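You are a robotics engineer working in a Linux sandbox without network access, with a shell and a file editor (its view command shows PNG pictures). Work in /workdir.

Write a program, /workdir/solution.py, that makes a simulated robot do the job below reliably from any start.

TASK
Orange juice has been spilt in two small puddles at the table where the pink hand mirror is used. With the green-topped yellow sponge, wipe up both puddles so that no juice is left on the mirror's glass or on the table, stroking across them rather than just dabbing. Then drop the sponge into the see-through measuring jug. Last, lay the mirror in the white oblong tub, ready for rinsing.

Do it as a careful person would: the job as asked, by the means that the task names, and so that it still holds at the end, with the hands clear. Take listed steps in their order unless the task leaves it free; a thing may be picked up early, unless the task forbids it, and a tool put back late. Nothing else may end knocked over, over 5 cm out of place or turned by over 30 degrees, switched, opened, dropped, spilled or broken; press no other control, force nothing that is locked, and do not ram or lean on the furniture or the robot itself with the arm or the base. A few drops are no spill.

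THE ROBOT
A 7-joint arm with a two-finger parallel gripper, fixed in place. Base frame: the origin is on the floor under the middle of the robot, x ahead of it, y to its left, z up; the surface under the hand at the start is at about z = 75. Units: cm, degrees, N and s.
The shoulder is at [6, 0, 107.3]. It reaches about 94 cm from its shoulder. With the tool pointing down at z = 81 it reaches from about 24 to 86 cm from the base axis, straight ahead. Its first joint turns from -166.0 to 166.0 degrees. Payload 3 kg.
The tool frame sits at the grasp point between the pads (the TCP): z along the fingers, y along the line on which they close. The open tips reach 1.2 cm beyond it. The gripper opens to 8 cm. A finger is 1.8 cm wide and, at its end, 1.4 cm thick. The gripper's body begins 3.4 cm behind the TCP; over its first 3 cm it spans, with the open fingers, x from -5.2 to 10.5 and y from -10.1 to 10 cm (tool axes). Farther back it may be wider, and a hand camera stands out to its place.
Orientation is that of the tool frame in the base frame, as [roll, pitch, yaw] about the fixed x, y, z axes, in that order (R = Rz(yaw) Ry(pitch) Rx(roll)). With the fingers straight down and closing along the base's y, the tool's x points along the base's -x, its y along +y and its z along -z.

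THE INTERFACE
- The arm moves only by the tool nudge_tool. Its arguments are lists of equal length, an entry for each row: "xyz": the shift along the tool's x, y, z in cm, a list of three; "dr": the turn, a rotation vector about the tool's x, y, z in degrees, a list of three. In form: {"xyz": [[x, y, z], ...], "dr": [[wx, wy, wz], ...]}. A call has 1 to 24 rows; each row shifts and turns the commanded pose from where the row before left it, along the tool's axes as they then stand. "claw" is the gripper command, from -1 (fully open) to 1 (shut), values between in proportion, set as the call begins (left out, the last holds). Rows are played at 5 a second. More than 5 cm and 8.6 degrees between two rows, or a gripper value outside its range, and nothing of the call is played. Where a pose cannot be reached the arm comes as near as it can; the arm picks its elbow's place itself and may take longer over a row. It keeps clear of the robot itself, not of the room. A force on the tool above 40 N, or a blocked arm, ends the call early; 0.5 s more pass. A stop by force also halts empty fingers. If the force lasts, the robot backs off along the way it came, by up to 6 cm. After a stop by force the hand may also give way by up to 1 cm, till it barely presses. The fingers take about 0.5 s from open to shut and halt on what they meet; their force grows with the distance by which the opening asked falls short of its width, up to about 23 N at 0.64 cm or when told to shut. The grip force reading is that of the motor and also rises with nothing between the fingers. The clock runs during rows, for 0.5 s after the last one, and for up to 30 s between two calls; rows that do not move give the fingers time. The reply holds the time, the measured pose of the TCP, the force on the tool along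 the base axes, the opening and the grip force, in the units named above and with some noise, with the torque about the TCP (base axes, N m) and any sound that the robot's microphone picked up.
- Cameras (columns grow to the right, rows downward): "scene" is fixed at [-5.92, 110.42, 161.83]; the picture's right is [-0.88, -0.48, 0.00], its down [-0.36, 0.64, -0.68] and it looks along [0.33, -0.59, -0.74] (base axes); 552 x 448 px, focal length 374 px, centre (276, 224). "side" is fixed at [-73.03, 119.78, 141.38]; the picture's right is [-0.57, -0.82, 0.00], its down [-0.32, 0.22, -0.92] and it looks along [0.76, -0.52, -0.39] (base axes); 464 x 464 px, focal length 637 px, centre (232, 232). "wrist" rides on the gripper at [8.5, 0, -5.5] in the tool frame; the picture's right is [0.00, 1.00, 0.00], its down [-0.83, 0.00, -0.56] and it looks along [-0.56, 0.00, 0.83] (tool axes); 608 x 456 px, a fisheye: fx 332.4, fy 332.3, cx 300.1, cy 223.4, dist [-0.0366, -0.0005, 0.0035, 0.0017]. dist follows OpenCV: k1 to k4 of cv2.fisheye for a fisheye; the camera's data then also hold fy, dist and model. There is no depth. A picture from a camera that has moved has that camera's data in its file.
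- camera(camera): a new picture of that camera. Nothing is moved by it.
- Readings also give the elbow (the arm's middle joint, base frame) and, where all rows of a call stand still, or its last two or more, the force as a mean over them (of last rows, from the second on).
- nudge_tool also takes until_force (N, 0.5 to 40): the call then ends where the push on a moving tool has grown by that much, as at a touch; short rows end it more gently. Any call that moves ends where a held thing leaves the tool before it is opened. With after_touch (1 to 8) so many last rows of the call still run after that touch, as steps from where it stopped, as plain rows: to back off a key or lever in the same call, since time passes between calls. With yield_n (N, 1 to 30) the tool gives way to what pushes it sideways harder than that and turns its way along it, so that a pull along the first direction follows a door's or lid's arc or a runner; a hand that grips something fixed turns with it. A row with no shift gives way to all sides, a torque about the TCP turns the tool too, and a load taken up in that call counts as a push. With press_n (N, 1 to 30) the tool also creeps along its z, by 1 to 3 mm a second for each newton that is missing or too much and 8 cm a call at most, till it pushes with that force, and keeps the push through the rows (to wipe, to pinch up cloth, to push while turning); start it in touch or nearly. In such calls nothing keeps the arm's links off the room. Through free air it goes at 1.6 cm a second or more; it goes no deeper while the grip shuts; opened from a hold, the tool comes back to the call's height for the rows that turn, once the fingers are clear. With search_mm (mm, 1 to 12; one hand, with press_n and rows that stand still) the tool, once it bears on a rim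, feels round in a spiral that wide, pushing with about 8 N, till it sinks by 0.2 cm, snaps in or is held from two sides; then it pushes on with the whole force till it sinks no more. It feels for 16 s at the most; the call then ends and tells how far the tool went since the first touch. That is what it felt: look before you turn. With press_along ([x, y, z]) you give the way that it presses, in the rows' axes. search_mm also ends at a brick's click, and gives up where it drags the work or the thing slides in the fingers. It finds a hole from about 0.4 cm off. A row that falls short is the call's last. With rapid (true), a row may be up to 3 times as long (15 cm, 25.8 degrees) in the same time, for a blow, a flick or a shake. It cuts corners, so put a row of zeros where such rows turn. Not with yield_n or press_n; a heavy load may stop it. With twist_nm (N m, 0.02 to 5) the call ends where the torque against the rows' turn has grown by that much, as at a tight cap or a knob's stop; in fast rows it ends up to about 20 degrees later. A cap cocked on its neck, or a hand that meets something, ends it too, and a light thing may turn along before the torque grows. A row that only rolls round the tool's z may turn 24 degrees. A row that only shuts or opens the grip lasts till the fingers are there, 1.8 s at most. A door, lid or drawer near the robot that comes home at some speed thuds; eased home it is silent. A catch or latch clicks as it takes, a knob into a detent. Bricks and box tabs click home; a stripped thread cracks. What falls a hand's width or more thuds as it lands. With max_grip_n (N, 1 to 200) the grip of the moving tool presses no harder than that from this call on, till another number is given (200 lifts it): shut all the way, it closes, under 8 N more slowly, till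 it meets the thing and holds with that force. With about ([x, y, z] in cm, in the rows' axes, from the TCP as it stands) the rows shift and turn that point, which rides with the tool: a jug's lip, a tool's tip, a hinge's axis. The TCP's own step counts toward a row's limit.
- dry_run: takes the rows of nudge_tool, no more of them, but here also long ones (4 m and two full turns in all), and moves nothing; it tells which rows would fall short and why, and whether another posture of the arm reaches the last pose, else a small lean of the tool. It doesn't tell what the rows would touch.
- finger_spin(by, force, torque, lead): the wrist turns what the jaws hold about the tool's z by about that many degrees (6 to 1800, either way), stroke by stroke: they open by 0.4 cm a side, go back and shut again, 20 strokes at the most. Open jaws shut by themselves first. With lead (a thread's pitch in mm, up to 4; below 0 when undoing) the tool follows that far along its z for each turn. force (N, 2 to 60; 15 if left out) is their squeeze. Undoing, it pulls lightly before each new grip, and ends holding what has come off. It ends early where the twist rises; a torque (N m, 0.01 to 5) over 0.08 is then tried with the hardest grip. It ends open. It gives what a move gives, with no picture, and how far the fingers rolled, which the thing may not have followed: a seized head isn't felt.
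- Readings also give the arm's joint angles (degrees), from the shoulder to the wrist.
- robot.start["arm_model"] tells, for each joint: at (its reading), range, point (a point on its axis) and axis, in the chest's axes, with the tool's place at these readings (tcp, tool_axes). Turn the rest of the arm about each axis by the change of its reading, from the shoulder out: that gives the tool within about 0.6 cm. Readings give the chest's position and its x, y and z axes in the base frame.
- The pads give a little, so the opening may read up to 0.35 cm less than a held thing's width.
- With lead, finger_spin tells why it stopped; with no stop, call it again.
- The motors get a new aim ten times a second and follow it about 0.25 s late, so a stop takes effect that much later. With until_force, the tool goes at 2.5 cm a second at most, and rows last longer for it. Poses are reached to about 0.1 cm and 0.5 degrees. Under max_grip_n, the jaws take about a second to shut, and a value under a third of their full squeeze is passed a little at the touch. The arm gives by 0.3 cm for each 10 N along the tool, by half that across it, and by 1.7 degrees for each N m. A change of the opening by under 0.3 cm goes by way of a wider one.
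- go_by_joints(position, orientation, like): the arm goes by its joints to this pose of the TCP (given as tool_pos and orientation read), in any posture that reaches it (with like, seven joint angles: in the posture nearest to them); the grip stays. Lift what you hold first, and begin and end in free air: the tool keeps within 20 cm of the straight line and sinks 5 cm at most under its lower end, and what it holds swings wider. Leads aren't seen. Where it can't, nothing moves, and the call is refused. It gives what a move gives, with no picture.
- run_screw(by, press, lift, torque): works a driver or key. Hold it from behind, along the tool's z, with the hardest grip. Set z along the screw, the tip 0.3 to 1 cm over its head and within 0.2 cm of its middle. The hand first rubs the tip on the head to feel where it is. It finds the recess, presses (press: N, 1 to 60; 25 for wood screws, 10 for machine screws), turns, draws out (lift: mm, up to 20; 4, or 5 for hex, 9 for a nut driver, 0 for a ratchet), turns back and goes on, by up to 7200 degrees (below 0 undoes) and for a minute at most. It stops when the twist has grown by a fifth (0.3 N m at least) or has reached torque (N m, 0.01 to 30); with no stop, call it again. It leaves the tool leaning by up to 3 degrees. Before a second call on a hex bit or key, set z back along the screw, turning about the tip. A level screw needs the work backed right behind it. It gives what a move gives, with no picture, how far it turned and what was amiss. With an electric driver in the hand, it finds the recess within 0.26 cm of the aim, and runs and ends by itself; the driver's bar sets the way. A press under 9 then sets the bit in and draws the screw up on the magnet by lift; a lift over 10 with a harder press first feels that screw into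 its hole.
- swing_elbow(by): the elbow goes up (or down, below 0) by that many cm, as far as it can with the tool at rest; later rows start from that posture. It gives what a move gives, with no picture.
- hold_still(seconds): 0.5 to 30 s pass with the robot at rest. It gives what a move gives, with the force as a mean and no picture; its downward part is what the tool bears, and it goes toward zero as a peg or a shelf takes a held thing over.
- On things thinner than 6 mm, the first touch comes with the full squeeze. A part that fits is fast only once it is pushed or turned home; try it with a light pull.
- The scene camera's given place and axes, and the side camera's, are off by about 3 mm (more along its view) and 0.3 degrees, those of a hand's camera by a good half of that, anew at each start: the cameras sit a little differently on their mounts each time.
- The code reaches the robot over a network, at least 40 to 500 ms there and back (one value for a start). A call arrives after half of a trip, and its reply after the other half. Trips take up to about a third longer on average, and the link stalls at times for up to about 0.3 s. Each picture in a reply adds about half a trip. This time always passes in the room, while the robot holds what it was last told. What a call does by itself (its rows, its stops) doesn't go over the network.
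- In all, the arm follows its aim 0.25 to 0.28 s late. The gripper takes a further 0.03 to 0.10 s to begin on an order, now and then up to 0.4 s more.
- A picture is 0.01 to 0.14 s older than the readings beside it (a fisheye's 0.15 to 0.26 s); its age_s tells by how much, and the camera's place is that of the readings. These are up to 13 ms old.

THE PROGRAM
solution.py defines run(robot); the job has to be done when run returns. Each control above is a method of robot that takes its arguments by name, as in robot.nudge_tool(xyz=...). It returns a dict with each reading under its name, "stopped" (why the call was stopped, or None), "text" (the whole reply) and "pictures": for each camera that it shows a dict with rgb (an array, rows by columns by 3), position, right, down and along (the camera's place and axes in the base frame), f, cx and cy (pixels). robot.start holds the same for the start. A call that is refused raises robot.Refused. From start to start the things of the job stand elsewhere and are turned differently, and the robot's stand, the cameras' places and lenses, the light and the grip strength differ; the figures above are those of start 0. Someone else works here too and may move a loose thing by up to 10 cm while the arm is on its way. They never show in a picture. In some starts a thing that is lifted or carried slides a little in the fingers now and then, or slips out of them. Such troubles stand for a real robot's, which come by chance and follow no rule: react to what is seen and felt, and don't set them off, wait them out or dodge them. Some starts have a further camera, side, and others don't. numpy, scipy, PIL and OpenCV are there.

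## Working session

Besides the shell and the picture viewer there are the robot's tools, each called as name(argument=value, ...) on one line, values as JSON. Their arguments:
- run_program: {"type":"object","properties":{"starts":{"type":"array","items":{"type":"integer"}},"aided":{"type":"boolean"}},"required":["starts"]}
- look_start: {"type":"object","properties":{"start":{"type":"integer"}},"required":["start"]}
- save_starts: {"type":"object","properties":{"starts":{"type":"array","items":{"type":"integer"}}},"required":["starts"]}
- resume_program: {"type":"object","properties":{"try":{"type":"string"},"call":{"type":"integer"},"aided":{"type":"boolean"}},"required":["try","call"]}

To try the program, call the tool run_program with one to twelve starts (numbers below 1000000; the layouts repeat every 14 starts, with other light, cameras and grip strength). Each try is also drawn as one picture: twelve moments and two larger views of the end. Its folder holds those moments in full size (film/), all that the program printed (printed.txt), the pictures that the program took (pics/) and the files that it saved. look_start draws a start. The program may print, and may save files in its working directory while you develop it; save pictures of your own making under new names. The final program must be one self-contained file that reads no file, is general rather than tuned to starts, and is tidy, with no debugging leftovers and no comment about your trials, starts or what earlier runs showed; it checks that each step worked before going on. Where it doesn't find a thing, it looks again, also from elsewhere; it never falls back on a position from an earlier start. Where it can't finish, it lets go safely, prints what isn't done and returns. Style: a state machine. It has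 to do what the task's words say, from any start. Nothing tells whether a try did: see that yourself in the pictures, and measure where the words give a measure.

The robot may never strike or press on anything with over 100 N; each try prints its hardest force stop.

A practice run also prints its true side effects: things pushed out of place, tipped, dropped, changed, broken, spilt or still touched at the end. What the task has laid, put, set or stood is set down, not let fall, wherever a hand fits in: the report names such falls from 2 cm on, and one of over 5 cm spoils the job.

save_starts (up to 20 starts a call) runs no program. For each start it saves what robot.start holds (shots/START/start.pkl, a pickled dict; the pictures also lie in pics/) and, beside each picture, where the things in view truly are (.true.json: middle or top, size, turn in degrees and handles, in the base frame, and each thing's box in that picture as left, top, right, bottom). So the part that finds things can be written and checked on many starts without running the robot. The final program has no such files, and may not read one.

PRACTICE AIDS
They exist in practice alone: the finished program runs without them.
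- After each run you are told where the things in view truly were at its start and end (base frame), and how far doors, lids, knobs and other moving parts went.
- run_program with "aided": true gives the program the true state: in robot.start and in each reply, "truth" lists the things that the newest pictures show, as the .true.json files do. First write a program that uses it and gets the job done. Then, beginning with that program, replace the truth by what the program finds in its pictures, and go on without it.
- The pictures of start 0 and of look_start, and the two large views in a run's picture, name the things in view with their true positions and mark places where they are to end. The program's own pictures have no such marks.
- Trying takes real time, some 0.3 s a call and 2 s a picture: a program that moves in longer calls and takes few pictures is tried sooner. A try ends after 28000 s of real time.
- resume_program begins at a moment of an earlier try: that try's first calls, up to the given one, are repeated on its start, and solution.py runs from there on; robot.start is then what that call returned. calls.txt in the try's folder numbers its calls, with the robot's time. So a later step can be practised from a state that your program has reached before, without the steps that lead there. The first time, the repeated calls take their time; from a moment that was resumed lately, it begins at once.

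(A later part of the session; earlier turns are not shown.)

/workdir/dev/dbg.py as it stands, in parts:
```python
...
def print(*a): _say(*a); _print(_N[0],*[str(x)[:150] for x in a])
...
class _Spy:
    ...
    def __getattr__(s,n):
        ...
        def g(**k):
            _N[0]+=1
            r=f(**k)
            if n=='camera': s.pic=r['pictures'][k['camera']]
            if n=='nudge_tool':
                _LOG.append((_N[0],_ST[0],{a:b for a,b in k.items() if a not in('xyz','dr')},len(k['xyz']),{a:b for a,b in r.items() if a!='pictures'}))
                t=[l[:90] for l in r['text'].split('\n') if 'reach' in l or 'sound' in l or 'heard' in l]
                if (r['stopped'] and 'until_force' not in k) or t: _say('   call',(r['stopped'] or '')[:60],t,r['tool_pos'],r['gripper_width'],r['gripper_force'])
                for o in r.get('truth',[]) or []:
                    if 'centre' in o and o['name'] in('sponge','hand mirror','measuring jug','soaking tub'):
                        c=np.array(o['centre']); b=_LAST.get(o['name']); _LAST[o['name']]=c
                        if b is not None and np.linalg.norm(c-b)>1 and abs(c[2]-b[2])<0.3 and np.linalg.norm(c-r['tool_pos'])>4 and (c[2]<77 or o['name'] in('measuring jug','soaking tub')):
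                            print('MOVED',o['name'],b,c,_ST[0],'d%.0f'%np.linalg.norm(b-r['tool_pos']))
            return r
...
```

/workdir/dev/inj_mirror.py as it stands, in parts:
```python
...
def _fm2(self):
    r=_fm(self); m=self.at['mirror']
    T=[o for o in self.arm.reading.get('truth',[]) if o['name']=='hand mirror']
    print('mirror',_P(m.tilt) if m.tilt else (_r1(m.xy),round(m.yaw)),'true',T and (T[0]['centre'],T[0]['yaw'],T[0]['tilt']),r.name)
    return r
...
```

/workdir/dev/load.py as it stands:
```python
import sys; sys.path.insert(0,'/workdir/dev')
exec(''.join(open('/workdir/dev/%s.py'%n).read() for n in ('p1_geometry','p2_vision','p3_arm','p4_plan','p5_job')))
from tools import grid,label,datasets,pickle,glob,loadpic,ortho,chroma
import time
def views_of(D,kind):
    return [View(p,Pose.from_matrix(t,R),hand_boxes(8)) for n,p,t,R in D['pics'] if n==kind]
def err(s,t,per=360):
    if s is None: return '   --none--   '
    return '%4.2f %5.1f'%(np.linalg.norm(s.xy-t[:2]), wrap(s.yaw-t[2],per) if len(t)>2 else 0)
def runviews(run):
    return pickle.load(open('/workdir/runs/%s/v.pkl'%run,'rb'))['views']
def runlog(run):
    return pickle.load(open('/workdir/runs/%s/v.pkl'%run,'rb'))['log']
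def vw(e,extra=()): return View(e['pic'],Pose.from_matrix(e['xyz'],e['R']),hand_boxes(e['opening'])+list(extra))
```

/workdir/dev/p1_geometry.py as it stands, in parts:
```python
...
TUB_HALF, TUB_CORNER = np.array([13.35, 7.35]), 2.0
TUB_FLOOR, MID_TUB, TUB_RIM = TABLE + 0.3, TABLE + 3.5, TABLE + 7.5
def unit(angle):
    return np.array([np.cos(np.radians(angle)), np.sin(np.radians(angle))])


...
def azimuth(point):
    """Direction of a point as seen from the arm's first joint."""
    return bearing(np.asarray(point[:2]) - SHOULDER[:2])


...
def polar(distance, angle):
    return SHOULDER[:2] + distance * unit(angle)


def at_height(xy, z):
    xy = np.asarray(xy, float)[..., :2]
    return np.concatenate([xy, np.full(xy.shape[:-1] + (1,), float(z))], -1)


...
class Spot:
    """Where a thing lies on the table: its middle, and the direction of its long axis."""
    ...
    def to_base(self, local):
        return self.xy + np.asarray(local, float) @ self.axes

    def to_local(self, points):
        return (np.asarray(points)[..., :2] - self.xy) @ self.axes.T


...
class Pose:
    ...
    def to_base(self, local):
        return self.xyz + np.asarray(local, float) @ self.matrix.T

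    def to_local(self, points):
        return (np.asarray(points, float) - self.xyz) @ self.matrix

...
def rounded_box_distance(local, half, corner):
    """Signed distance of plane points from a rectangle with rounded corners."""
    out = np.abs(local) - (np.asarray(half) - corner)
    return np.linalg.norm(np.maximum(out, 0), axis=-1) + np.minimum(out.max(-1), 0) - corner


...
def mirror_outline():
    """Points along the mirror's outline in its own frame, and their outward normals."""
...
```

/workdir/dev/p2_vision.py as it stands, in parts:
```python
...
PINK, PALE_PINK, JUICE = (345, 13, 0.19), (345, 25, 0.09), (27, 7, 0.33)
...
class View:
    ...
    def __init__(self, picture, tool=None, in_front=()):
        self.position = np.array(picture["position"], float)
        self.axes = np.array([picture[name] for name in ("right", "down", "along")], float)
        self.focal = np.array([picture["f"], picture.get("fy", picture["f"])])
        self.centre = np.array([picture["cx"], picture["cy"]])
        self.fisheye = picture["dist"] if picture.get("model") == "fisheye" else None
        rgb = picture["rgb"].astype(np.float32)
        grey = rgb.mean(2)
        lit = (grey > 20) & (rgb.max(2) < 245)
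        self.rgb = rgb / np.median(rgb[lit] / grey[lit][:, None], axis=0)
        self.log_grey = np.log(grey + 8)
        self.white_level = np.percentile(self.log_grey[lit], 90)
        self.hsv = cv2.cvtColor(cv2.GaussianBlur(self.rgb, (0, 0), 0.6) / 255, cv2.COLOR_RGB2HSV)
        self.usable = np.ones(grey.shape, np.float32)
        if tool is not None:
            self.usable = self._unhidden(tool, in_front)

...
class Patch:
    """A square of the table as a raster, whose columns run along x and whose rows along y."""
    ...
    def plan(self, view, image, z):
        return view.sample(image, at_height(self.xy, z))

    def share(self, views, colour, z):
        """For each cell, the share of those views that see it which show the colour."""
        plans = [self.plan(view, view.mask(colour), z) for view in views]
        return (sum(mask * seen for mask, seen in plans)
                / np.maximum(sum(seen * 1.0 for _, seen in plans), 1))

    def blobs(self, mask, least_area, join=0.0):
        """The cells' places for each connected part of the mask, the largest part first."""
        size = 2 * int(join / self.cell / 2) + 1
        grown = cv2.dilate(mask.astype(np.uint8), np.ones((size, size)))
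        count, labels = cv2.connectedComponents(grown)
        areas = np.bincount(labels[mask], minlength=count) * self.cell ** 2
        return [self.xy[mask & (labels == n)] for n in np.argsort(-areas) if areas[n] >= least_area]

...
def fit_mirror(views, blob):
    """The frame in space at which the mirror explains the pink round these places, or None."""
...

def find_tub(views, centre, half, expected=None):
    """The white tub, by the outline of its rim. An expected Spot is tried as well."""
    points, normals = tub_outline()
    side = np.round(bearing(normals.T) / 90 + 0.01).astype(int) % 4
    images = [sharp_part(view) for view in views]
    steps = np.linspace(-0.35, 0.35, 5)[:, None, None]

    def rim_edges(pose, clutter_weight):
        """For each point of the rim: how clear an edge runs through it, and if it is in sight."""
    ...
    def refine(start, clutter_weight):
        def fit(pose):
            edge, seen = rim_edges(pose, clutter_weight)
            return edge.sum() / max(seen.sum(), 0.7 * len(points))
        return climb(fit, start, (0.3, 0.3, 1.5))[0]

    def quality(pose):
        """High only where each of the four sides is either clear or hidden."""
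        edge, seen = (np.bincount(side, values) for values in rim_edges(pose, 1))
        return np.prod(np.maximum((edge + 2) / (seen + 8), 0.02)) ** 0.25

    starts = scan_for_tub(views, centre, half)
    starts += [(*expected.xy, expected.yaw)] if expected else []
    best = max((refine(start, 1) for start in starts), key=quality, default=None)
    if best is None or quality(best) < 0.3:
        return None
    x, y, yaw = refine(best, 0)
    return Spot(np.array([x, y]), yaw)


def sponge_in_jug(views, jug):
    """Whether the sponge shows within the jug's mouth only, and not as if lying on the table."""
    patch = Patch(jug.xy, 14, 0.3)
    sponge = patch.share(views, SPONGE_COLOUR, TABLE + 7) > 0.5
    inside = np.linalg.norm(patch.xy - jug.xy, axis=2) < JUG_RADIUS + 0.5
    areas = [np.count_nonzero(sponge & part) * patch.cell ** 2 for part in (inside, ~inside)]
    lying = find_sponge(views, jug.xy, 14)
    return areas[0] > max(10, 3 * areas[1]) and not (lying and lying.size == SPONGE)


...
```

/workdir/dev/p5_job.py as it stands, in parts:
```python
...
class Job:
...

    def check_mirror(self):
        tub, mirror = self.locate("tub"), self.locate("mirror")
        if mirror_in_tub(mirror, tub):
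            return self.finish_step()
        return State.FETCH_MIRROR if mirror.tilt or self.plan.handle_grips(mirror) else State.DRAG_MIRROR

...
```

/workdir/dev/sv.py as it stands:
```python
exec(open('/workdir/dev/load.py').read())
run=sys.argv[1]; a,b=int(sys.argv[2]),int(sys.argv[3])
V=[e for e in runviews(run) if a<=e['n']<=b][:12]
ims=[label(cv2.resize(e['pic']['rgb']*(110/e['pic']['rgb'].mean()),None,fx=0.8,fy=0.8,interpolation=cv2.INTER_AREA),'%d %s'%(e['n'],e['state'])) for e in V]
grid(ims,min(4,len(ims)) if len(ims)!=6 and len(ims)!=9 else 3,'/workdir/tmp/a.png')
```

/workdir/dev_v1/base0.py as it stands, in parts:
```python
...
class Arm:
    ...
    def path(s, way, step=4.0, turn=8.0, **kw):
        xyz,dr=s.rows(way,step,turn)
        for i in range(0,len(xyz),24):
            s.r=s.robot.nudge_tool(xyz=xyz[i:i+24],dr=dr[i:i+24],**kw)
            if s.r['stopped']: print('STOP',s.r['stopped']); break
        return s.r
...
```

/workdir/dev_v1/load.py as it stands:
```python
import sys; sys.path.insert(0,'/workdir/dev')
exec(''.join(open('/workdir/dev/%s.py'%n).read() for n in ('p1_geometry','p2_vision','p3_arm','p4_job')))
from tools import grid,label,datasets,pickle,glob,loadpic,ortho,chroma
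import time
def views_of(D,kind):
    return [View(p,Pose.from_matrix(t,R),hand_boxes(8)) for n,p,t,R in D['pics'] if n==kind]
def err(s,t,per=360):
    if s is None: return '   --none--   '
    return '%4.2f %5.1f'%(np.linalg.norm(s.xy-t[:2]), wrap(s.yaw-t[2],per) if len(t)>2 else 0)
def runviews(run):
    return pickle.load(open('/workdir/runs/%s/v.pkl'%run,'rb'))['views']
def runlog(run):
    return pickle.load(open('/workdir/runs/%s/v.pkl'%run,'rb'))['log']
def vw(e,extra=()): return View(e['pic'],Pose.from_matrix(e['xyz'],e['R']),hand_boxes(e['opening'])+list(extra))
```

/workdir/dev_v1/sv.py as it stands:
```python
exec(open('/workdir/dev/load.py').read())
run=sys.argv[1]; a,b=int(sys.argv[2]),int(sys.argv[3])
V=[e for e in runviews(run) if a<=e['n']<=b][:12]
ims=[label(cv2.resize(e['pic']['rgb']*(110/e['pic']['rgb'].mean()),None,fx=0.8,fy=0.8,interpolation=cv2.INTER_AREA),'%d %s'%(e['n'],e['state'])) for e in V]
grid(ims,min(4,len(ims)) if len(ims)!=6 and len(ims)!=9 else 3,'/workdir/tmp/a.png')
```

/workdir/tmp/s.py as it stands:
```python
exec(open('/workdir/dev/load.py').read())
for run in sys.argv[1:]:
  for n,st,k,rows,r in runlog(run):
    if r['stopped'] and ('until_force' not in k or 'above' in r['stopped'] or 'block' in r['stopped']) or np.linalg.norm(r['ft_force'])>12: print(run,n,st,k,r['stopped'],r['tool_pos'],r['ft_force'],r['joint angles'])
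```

```bash
cd /workdir; cat > tmp/t14.py <<'E'
exec(open('/workdir/dev/load.py').read())
for run in ['020_start%d'%k for k in (8,3,2,5,7,12)]:
    V=[e for e in runviews(run) if e['state']=='check_mirror']
    out=[];tubs=[]
    for a,b in zip(V,V[1:]):
        if b['n']-a['n']!=4: continue
        T={o['name']:o for e in (a,b) for o in e['truth'] if 'centre' in o}
        cam=[e['pic']['position'] for e in (a,b)]
        if abs(cam[0][2]-109)<0.5 and abs(cam[1][2]-109)<0.5 and 15<np.linalg.norm(np.subtract(*cam))<21 and 'hand mirror' in T:
            vs=[vw(a),vw(b)]; m=T['hand mirror']; c=np.array(m['centre'])
            patch = Patch(c, 30, 0.3); B=patch.blobs(patch.share(vs, PINK, MID_TUB) > 0, 15, join=2)
            f=fit_mirror(vs,B[0]) if B else None
            if f is None: out.append((a['n'],None)); continue
            z=f.to_base(at_height(mirror_outline()[0] * [-1, 1], 0))[:, 2]
            out.append((a['n'],m['tilt'],(f.xyz-c).round(1).tolist(),round(float(z.max()),1)))
        if abs(cam[0][2]-112)<0.5 and abs(cam[1][2]-112)<0.5 and 15<np.linalg.norm(np.subtract(*cam))<21 and 'soaking tub' in T:
            c=np.array(T['soaking tub']['centre'][:2]); t=find_tub([vw(a),vw(b)],c,14); tubs.append((a['n'],t and round(float(np.linalg.norm(t.xy-c)),1)))
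    print(run,out,'\n   tubs',tubs)
E
OMP_NUM_THREADS=1 python3 tmp/t14.py; python3 dev/sv.py 020_start3 145 152; cp tmp/a.png tmp/b.png;  python3 dev/sv.py 020_start3 278 286; python3 -c "
from PIL import Image
import numpy as np
Image.fromarray(np.hstack([np.array(Image.open('/workdir/tmp/%s.png'%n)) for n in 'ba'])).save('/workdir/tmp/a.png')"
```

```text
020_start8 [(90, 0, [0.0, -0.1, 0.4], 76.5), (121, 0, [0.1, -0.1, -0.2], 76.1), (158, 0, [0.3, -0.1, -0.3], 75.7), (166, 0, [-0.1, -0.1, 0.0], 76.3), (195, 0, [0.3, -0.3, 0.9], 77.1), (203, 0, [-0.1, 0.0, 0.0], 76.4), (237, 0, [0.1, -0.2, 0.1], 76.4)] 
   tubs [(82, 0.3), (113, 0.1), (150, 0.3), (187, 0.3), (229, 0.2)]
020_start3 [(87, 0, [-0.1, -0.1, 0.6], 76.4), (118, 0, [-0.0, 0.0, 0.5], 76.6), (126, 0, [-0.2, -0.3, 0.4], 76.5), (220, 89, [1.1, 0.4, 1.0], 91.4), (246, 0, [0.0, -0.1, 0.3], 76.9), (254, 0, [-0.2, -0.2, 0.4], 76.4), (353, 0, [-0.0, 0.1, 0.4], 76.4)] 
   tubs [(79, 0.2), (110, 0.1), (147, None), (155, 15.2), (163, None), (171, None), (175, 0.2), (179, None), (212, None), (238, 0.2), (280, None), (288, None), (296, None), (304, None), (308, None), (312, None), (345, None)]
020_start2 [(113, 0, [-0.2, -0.4, 0.5], 76.5), (144, 0, [-0.3, -0.3, -0.0], 75.9), (148, 0, [-0.3, -0.3, -0.0], 76.1), (152, 0, [-0.3, -0.3, -0.0], 76.1), (181, 25, [-0.2, -0.6, 0.1], 84.9), (207, 28, [-0.3, -0.2, 0.0], 85.7), (238, 0, [-0.2, -0.3, 0.2], 76.6)] 
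   tubs [(105, 0.5), (136, 0.4), (173, 0.3), (199, 0.4), (230, 0.5)]
020_start5 [(78, 0, [-0.0, -0.2, 0.2], 76.3), (109, 0, [-0.2, -0.1, 0.9], 77.4), (117, 0, [-0.1, 0.3, 0.4], 77.7)] 
   tubs [(70, 0.2), (101, 0.2)]
020_start7 [(86, 0, [-0.0, 0.1, 0.2], 76.4), (113, 0, [0.0, 0.1, -0.0], 76.4), (121, 0, [0.0, 0.2, 0.2], 76.3), (152, 0, [0.1, -0.0, -0.1], 75.9), (156, 0, [0.1, 0.1, 0.0], 76.0), (160, 0, [0.0, -0.1, 0.2], 76.1), (189, 0, [0.0, 0.0, 0.3], 76.4), (197, 0, [0.2, -0.2, 0.2], 75.9), (226, 7, [0.1, 0.3, -0.3], 78.2), (230, 7, [0.1, -0.1, 0.2], 78.3), (234, 7, [0.0, -0.2, 0.3], 78.5), (265, 0, [0.1, -0.1, 0.3], 76.6)] 
   tubs [(78, 0.1), (105, 0.3), (144, 0.2), (181, 0.2), (218, 0.1), (257, None)]
020_start12 [(117, 0, [0.3, -0.2, 0.2], 76.5), (146, 0, [0.0, -0.7, 0.4], 76.8), (154, 0, [0.2, -0.4, 0.2], 76.7)] 
   tubs [(109, 0.4), (138, 0.4)]
```

View /workdir/tmp/a.png

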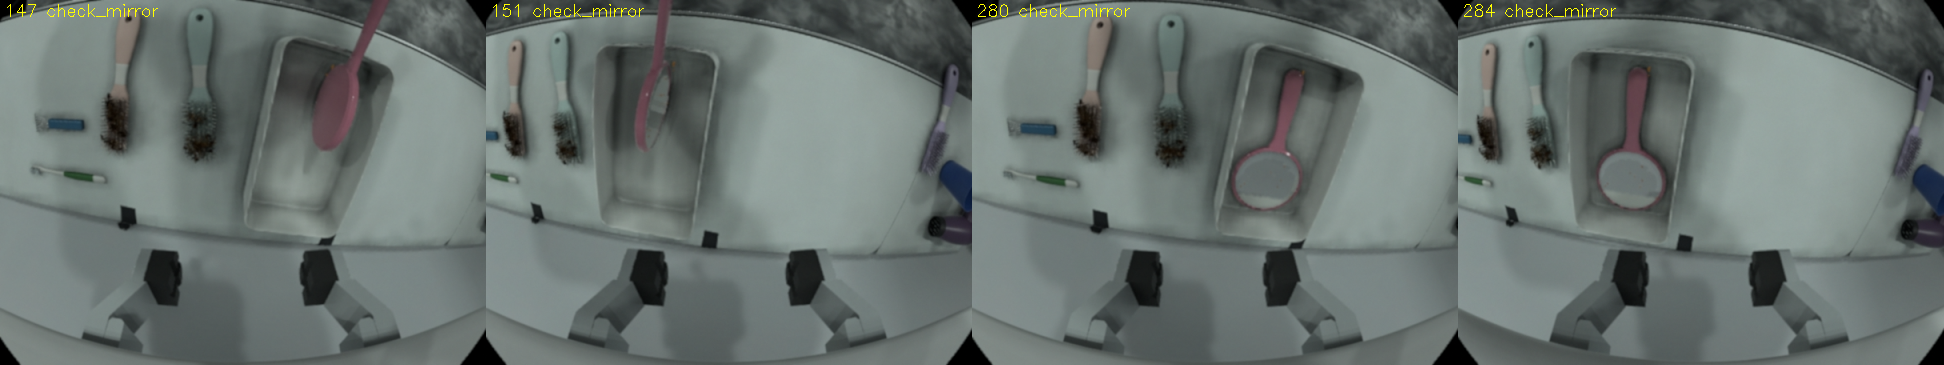

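```bash
cd /workdir; cat tmp/tub2.py | head -30; cat > tmp/t15.py <<'E'
exec(open('/workdir/dev/load.py').read())
import os
S=[]
for d in sorted(glob.glob('/workdir/runs/0[12]*')):
    run=os.path.basename(d)
    if run<'018': continue
    V=[e for e in runviews(run)]
    for a,b in zip(V,V[1:]):
        cam=[e['pic']['position'] for e in (a,b)]
        T={o['name']:o for e in (a,b) for o in e['truth'] if 'centre' in o}
        if b['n']-a['n']==4 and abs(cam[0][2]-112)<0.5 and abs(cam[1][2]-112)<0.5 and 15<np.linalg.norm(np.subtract(*cam))<21 and 'soaking tub' in T:
            S.append((run,a,b,T['soaking tub']))
pickle.dump(S,open('/workdir/tmp/tubs.pkl','wb')); print(len(S))
for run,a,b,t in S[::3]:
    tub=Spot(np.array(t['centre'][:2]),t['yaw']); P=Patch(tub.xy,16,0.4); ins=rounded_box_distance(tub.to_local(P.xy),TUB_HALF,2)<0
    r=[]
    for v in (vw(a),vw(b)):
        g,seen=P.plan(v,v.log_grey,TUB_RIM); r.append((g-v.white_level)[ins&seen])
    r=np.concatenate(r); print(run[2:],a['n'],[round(float(np.mean(r<-k)),2) for k in (0.5,0.65,0.8)],end='; ')
E
OMP_NUM_THREADS=1 python3 tmp/t15.py
```

```text
def tub_outline():
    """Points along the tub's rim in its own frame, and their outward normals."""
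    points, normals = [], []
    for axis in (0, 1):
        reach = TUB_HALF[1 - axis] - TUB_CORNER
        for side in (-1, 1):
            normal = np.eye(2)[axis] * side
            for along in np.linspace(-reach, reach, int(5 * reach)):
                points.append(normal * TUB_HALF + np.eye(2)[1 - axis] * along)
                normals.append(normal)
    for normal in unit(np.add.outer([0, 90, 180, 270], [15, 30, 45, 60, 75]).ravel()).T:
        points.append(np.sign(normal) * (TUB_HALF - TUB_CORNER) + TUB_CORNER * normal)
        normals.append(normal)
    return np.array(points), np.array(normals)

def scan_for_tub(views, centre, half):
    """The poses at which a white rectangle of the tub's size has the clearest four sides."""
    patch = Patch(centre, half + 16, 0.3)
    size = patch.xy.shape[:2]
    plans = []
    for view in views:
        plan, seen = patch.plan(view, sharp_part(view), TUB_RIM)
        slope = [cv2.Sobel(plan, cv2.CV_32F, dx, 1 - dx, ksize=1) for dx in (1, 0)]
        bright = patch.plan(view, view.log_grey, TUB_RIM)[0] > view.white_level - 0.5
        plans.append((slope, seen.astype(np.float32), bright))
    count = sum(seen for _, seen, _ in plans)
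    in_sight, count = np.minimum(count, 1), np.maximum(count, 1)
    dark = sum(seen * ~bright for _, seen, bright in plans) / count
    edges = {yaw: sum(seen * np.minimum(np.abs(gx * np.float32(unit(yaw)[0])
                                               + gy * np.float32(unit(yaw)[1])), RIM_CAP)
90
8_start0 29 [0.06, 0.01, 0.0]; 8_start11 29 [0.14, 0.05, 0.02]; 8_start13 29 [0.14, 0.06, 0.02]; 8_start13 238 [0.14, 0.05, 0.01]; 8_start13 331 [0.15, 0.05, 0.02]; 8_start13 430 [0.16, 0.06, 0.02]; 8_start2 56 [0.16, 0.07, 0.03]; 8_start2 230 [0.29, 0.17, 0.09]; 8_start2 290 [0.29, 0.17, 0.08]; 8_start9 441 [0.08, 0.02, 0.0]; 9_start12 29 [0.07, 0.02, 0.01]; 9_start3 29 [0.2, 0.08, 0.03]; 9_start5 139 [0.17, 0.07, 0.03]; 9_start8 29 [0.08, 0.04, 0.02]; 9_start8 199 [0.26, 0.16, 0.1]; 9_start8 250 [0.26, 0.16, 0.09]; 0_start12 109 [0.08, 0.02, 0.01]; 0_start2 64 [0.17, 0.07, 0.03]; 0_start2 173 [0.27, 0.18, 0.09]; 0_start3 37 [0.19, 0.07, 0.02]; 0_start3 147 [0.38, 0.22, 0.11]; 0_start3 171 [0.37, 0.21, 0.11]; 0_start3 212 [0.37, 0.22, 0.1]; 0_start3 288 [0.42, 0.2, 0.08]; 0_start3 308 [0.34, 0.19, 0.07]; 0_start5 70 [0.16, 0.07, 0.03]; 0_start7 78 [0.13, 0.04, 0.01]; 0_start7 181 [0.16, 0.06, 0.02]; 0_start8 37 [0.09, 0.04, 0.02]; 0_start8 150 [0.1, 0.05, 0.02]; 
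```

```bash
cd /workdir; sed -i 's/view.white_level - 0.5/view.white_level - 0.75/' dev/p2_vision.py; cat > tmp/t16.py <<'E'
exec(open('/workdir/dev/load.py').read())
import os
src=open('/workdir/dev/p2_vision.py').read()
i=src.index('def find_tub'); j=src.index('def sponge_in_jug')
exec(src[i:j].replace("    if best is None or","    Q[:]=[sorted([(round(float(quality(p)),2),p) for p in [refine(s,1) for s in starts]],key=lambda x:-x[0])]\n    if best is None or"))
Q=[]
def rep(name,views,c,half,xy):
    t=find_tub(views,c,half)
    good=[q for q,p in Q[0] if np.linalg.norm(p[:2]-xy)<1.2]; bad=[q for q,p in Q[0] if np.linalg.norm(p[:2]-xy)>2]
    return (max(good,default=0),max(bad,default=0))
part=int(sys.argv[1])
if part==0:
    R=[]
    for run,a,b,t in pickle.load(open('/workdir/tmp/tubs.pkl','rb'))[::2]:
        xy=np.array(t['centre'][:2]); c=(np.array(a['pic']['position'])+b['pic']['position'])[:2]/2; c=c+14*unit(azimuth(c))
        r=rep(run,[vw(a),vw(b)],c,14,xy); R.append(r)
        if r[0]<0.42 or r[1]>0.27: print(run,a['n'],r,round(np.linalg.norm(c-xy)))
    print('close',np.min(R,0),np.max(R,0))
else:
    for d in sorted(glob.glob('/workdir/runs/01[89]*')):
        run=os.path.basename(d); V=[e for e in runviews(run) if e['state']=='survey']
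        xy=np.array([o for e in V for o in e['truth'] if o['name']=='soaking tub' and 'centre' in o][0]['centre'][:2])
        print(run[2:],rep(run,[vw(e) for e in V],polar(55,(azimuth(V[2]['xyz'])+azimuth(V[3]['xyz']))/2),55,xy),end='; ')
E
OMP_NUM_THREADS=1 python3 tmp/t16.py 0 > tmp/o0.txt & OMP_NUM_THREADS=1 python3 tmp/t16.py 1; wait; echo; cat tmp/o0.txt
```

```text
019_start10 29 (0.55, 0.28) 0
019_start3 147 (0.56, 0.41) 0
019_start8 151 (0.52, 0.32) 0
019_start8 199 (0.43, 0.31) 1
019_start8 233 (0.47, 0.3) 0
020_start3 79 (0.57, 0.4) 0
020_start3 147 (0.5, 0.33) 1
020_start3 163 (0.51, 0.31) 2
020_start3 175 (0.52, 0.37) 5
020_start3 212 (0.5, 0.31) 0
020_start3 280 (0.53, 0.28) 0
020_start3 296 (0.54, 0.32) 1
020_start3 308 (0.57, 0.39) 5
020_start3 345 (0.53, 0.33) 0
020_start8 37 (0.52, 0.34) 0
020_start8 187 (0.51, 0.34) 0
close [0.43 0.  ] [0.59 0.41]Traceback (most recent call last):
  File "/workdir/tmp/t16.py", line 22, in <module>
    xy=np.array([o for e in V for o in e['truth'] if o['name']=='soaking tub' and 'centre' in o][0]['centre'][:2])
                ~~~~~~~~~~~~~~~~~~~~~~~~~~~~~~~~~~~~~~~~~~~~~~~~~~~~~~~~~~~~~~~~~~~~~~~~~~~~~~~~^^^
IndexError: list index out of range
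```

```bash
cd /workdir; ls; wc -l dev/*.py; cat dev/p1_geometry.py
```

```text
dev
dev_v1
dev_v2
pics
runs
shots
solution.py
start0
tmp
   39 dev/base0.py
   68 dev/dbg.py
    6 dev/ed.py
   26 dev/inj_mirror.py
    6 dev/lg.py
   14 dev/load.py
  235 dev/p1_geometry.py
  447 dev/p2_vision.py
  127 dev/p3_arm.py
  246 dev/p4_plan.py
  394 dev/p5_job.py
    5 dev/sv.py
   53 dev/tools.py
   19 dev/x1.py
   15 dev/x10.py
   28 dev/x2.py
   30 dev/x3.py
   29 dev/x4.py
   22 dev/x5.py
   34 dev/x6.py
   32 dev/x7.py
   19 dev/x8.py
   42 dev/x9.py
 1936 total
"""Wipe up two juice puddles, drop the sponge into the jug and lay the mirror in the tub.

Units are cm, degrees and N, in the robot's base frame. The file has four parts: shapes and
geometry, finding things in pictures, moving the arm, and the job's state machine.
"""
from collections import Counter
from dataclasses import dataclass, replace
from enum import Enum
from functools import partial
from itertools import product

import cv2
import numpy as np
from scipy.ndimage import binary_fill_holes, distance_transform_edt, map_coordinates
from scipy.optimize import least_squares, minimize
from scipy.spatial import KDTree
from scipy.spatial.transform import Rotation

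# ----------------------------------------------------------------------------- shapes and geometry

TABLE = 75.0
SHOULDER = np.array([6.0, 0.0, 107.3])
WRIST_BEHIND, WRIST_ASIDE, MAX_STRETCH = 21.0, 8.8, 71.2
HAND_CAMERA = np.array([8.5, 0.0, -5.5])        # in the tool frame
FINGER_TIP = 1.2                                # how far the tips reach beyond the TCP

SPONGE = (9.5, 6.5, 3.3)
SPONGE_BITE = 1.1                               # how far below the sponge's top the TCP grips it
MIRROR_LENGTH, MIRROR_THICK = 23.5, 1.2
HEAD_RADIUS, HEAD_AT = 5.75, 6.0                # the head's middle lies HEAD_AT from the mirror's
GLASS_RADIUS = 5.3
HANDLE_PROFILE = ((-11.4, -10.3, -8.0, -5.0, -2.5, -0.5), (0.8, 1.35, 1.3, 1.1, 0.92, 1.1))
HANDLE_GRIP = -8.2                              # where the fingers take it, from its middle
PIVOT = (0.7, 0.0, 0.65)                        # the point of the tool frame that it hangs from
JUG_RING_RADIUS, JUG_RING_Z = 3.95, TABLE + 0.5  # the dark ring round the jug's floor
JUG_RADIUS, JUG_HANDLE_REACH, JUG_RIM = 6.0, 10.0, TABLE + 14.5
TUB_HALF, TUB_CORNER = np.array([13.35, 7.35]), 2.0
TUB_FLOOR, MID_TUB, TUB_RIM = TABLE + 0.3, TABLE + 3.5, TABLE + 7.5


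def unit(angle):
    return np.array([np.cos(np.radians(angle)), np.sin(np.radians(angle))])


def wrap(angle, period=360.0):
    return (angle + period / 2) % period - period / 2


def bearing(vector):
    return np.degrees(np.arctan2(vector[1], vector[0]))


def azimuth(point):
    """Direction of a point as seen from the arm's first joint."""
    return bearing(np.asarray(point[:2]) - SHOULDER[:2])


def radius(point):
    return np.linalg.norm(np.asarray(point[:2]) - SHOULDER[:2])


def polar(distance, angle):
    return SHOULDER[:2] + distance * unit(angle)


def at_height(xy, z):
    xy = np.asarray(xy, float)[..., :2]
    return np.concatenate([xy, np.full(xy.shape[:-1] + (1,), float(z))], -1)


@dataclass
class Spot:
    """Where a thing lies on the table: its middle, and the direction of its long axis."""
    xy: np.ndarray
    yaw: float = 0.0
    size: tuple = ()
    tilt: "Pose" = None     # of a mirror that leans on something: its frame, with the head along -x

    @property
    def axes(self):
        return np.array([unit(self.yaw), unit(self.yaw + 90)])

    def to_base(self, local):
        return self.xy + np.asarray(local, float) @ self.axes

    def to_local(self, points):
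        return (np.asarray(points)[..., :2] - self.xy) @ self.axes.T


@dataclass
class Pose:
    """A pose of the TCP. The hand camera trails `heading`; `lean` swings the fingers from
    straight down toward the heading, and `roll` swings them to its left."""
    xyz: np.ndarray
    heading: float
    lean: float = 0.0
    roll: float = 0.0

    @property
    def matrix(self):
        angles = [self.heading, 180 - self.lean, -self.roll]
        return Rotation.from_euler("ZYX", angles, degrees=True).as_matrix()

    def to_base(self, local):
        return self.xyz + np.asarray(local, float) @ self.matrix.T

    def to_local(self, points):
        return (np.asarray(points, float) - self.xyz) @ self.matrix

    def at(self, xy=None, z=None):
        xy = self.xyz if xy is None else xy
        return replace(self, xyz=at_height(xy, self.xyz[2] if z is None else z))

    def placing(self, local, target):
        """The pose shifted so that a point of the tool frame comes to `target`."""
        return replace(self, xyz=np.asarray(target, float) - self.matrix @ np.asarray(local, float))

    def backed(self, distance):
        return replace(self, xyz=self.to_base([0, 0, -distance]))

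    @property
    def stretch(self):
        """How far the wrist is from the shoulder."""
        wrist = self.to_local(SHOULDER) + [0, 0, WRIST_BEHIND]
        return np.hypot(wrist[2], np.linalg.norm(wrist[:2]) - WRIST_ASIDE)

    def drawn_in(self):
        """The pose moved toward the robot by as much as the reach needs."""
        pose = self
        while pose.stretch > MAX_STRETCH and radius(pose.xyz) > 40:
            pose = pose.at(polar(radius(pose.xyz) - 0.5, azimuth(pose.xyz)))
        return pose

    def tilted_out(self):
        """The pose with the fingers swung away from the robot by as much as the reach needs."""
        outward = unit(azimuth(self.xyz) - self.heading)
        for tilt in range(45):
            pose = replace(self, lean=self.lean + tilt * outward[0], roll=self.roll + tilt * outward[1])
            if pose.stretch <= MAX_STRETCH:
                break
        return pose

    @staticmethod
    def from_matrix(xyz, matrix):
        level = matrix @ np.diag([-1.0, 1.0, -1.0])
        heading, pitch, roll = Rotation.from_matrix(level).as_euler("ZYX", degrees=True)
        return Pose(np.array(xyz, float), heading, -pitch, roll)


def hand_boxes(opening):
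    """The hand as boxes (lower corner, upper corner) in the tool frame."""
    boxes = [((-2.3, -10.1, -6.0), (2.3, 10.1, -3.4)),      # body, lower and upper part
             ((-3.1, -10.1, -15.0), (3.1, 10.1, -6.0)),
             ((-5.3, -2.5, -8.2), (-3.0, 2.5, -4.4))]       # box opposite the camera
    for side in (-1, 1):
        tip = sorted(side * (opening / 2 + d) for d in (0.0, 1.4))
        root = sorted(side * (opening / 2 + d) for d in (0.6, 2.7))
        boxes += [((-0.9, tip[0], -1.0), (0.9, tip[1], FINGER_TIP)),
                  ((-1.1, root[0], -3.4), (1.1, root[1], -1.0))]
    return boxes


CAMERA_BOX = ((7.3, -1.5, -8.5), (11.0, 1.5, -4.7))


def box_points(boxes, spacing=1.5):
    grids = [np.meshgrid(*(np.linspace(a, b, int(np.ceil((b - a) / spacing)) + 1)
                           for a, b in zip(*box))) for box in boxes]
    return np.vstack([np.stack(grid, -1).reshape(-1, 3) for grid in grids])


def held_sponge_parts(size, along=0.0, down=0.0):
    """Points on the held sponge, in the tool frame, after it has slid by that much."""
    half = np.array(size) / 2
    return [box_points([(-half, half)], 2.5) + [along, 0, half[2] - SPONGE_BITE + down]]


def held_mirror_parts(grip, droop, off=0.0, aside=0.0):
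    """Points on the held mirror's head and handle, in the tool frame. The fingers hold it `grip`
    from its middle, and it droops by that angle from the tool's -x toward its z."""
    along, width = HANDLE_PROFILE
    outlines = ([HEAD_AT, 0] + HEAD_RADIUS * circle(24),
                np.transpose([along + along, width + tuple(-w for w in width)]))
    turn = Rotation.from_euler("y", 180 + droop, degrees=True)
    return [turn.apply(np.vstack([at_height(outline, z) for z in (-0.45, 0.45)]) - [grip, aside, off])
            + PIVOT for outline in outlines]


def rounded_box_distance(local, half, corner):
    """Signed distance of plane points from a rectangle with rounded corners."""
    out = np.abs(local) - (np.asarray(half) - corner)
    return np.linalg.norm(np.maximum(out, 0), axis=-1) + np.minimum(out.max(-1), 0) - corner


def mirror_distance(local):
    """Signed distance of plane points from the mirror's outline."""
    head = np.linalg.norm(local - [HEAD_AT, 0], axis=-1) - HEAD_RADIUS
    return np.minimum(head, rounded_box_distance(local, (MIRROR_LENGTH / 2, 1.35), 1.35))


def prism_distance(sideways, above):
    """Signed distance from an upright prism, given the distances from its outline and top."""
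    outside = np.hypot(np.maximum(sideways, 0), np.maximum(above, 0))
    return outside + np.minimum(np.maximum(sideways, above), 0)


def circle(count):
    return unit(np.arange(count) * 360.0 / count).T


def tub_outline():
    """Points along the tub's rim in its own frame, and their outward normals."""
    points, normals = [], []
    for axis in (0, 1):
        reach = TUB_HALF[1 - axis] - TUB_CORNER
        for side in (-1, 1):
            normal = np.eye(2)[axis] * side
            for along in np.linspace(-reach, reach, int(5 * reach)):
                points.append(normal * TUB_HALF + np.eye(2)[1 - axis] * along)
                normals.append(normal)
    for normal in unit(np.add.outer([0, 90, 180, 270], [15, 30, 45, 60, 75]).ravel()).T:
        points.append(np.sign(normal) * (TUB_HALF - TUB_CORNER) + TUB_CORNER * normal)
        normals.append(normal)
    return np.array(points), np.array(normals)


def mirror_outline():
    """Points along the mirror's outline in its own frame, and their outward normals."""
    normals = [n for n in circle(72) if n[0] > -0.93]
    points = [np.array([HEAD_AT, 0]) + HEAD_RADIUS * n for n in normals]
    for along in np.arange(-10.3, -0.5, 0.4):
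        for side in (-1, 1):
            points.append([along, side * np.interp(along, *HANDLE_PROFILE)])
            normals.append([0, side])
    return np.array(points), np.array(normals, float)
```

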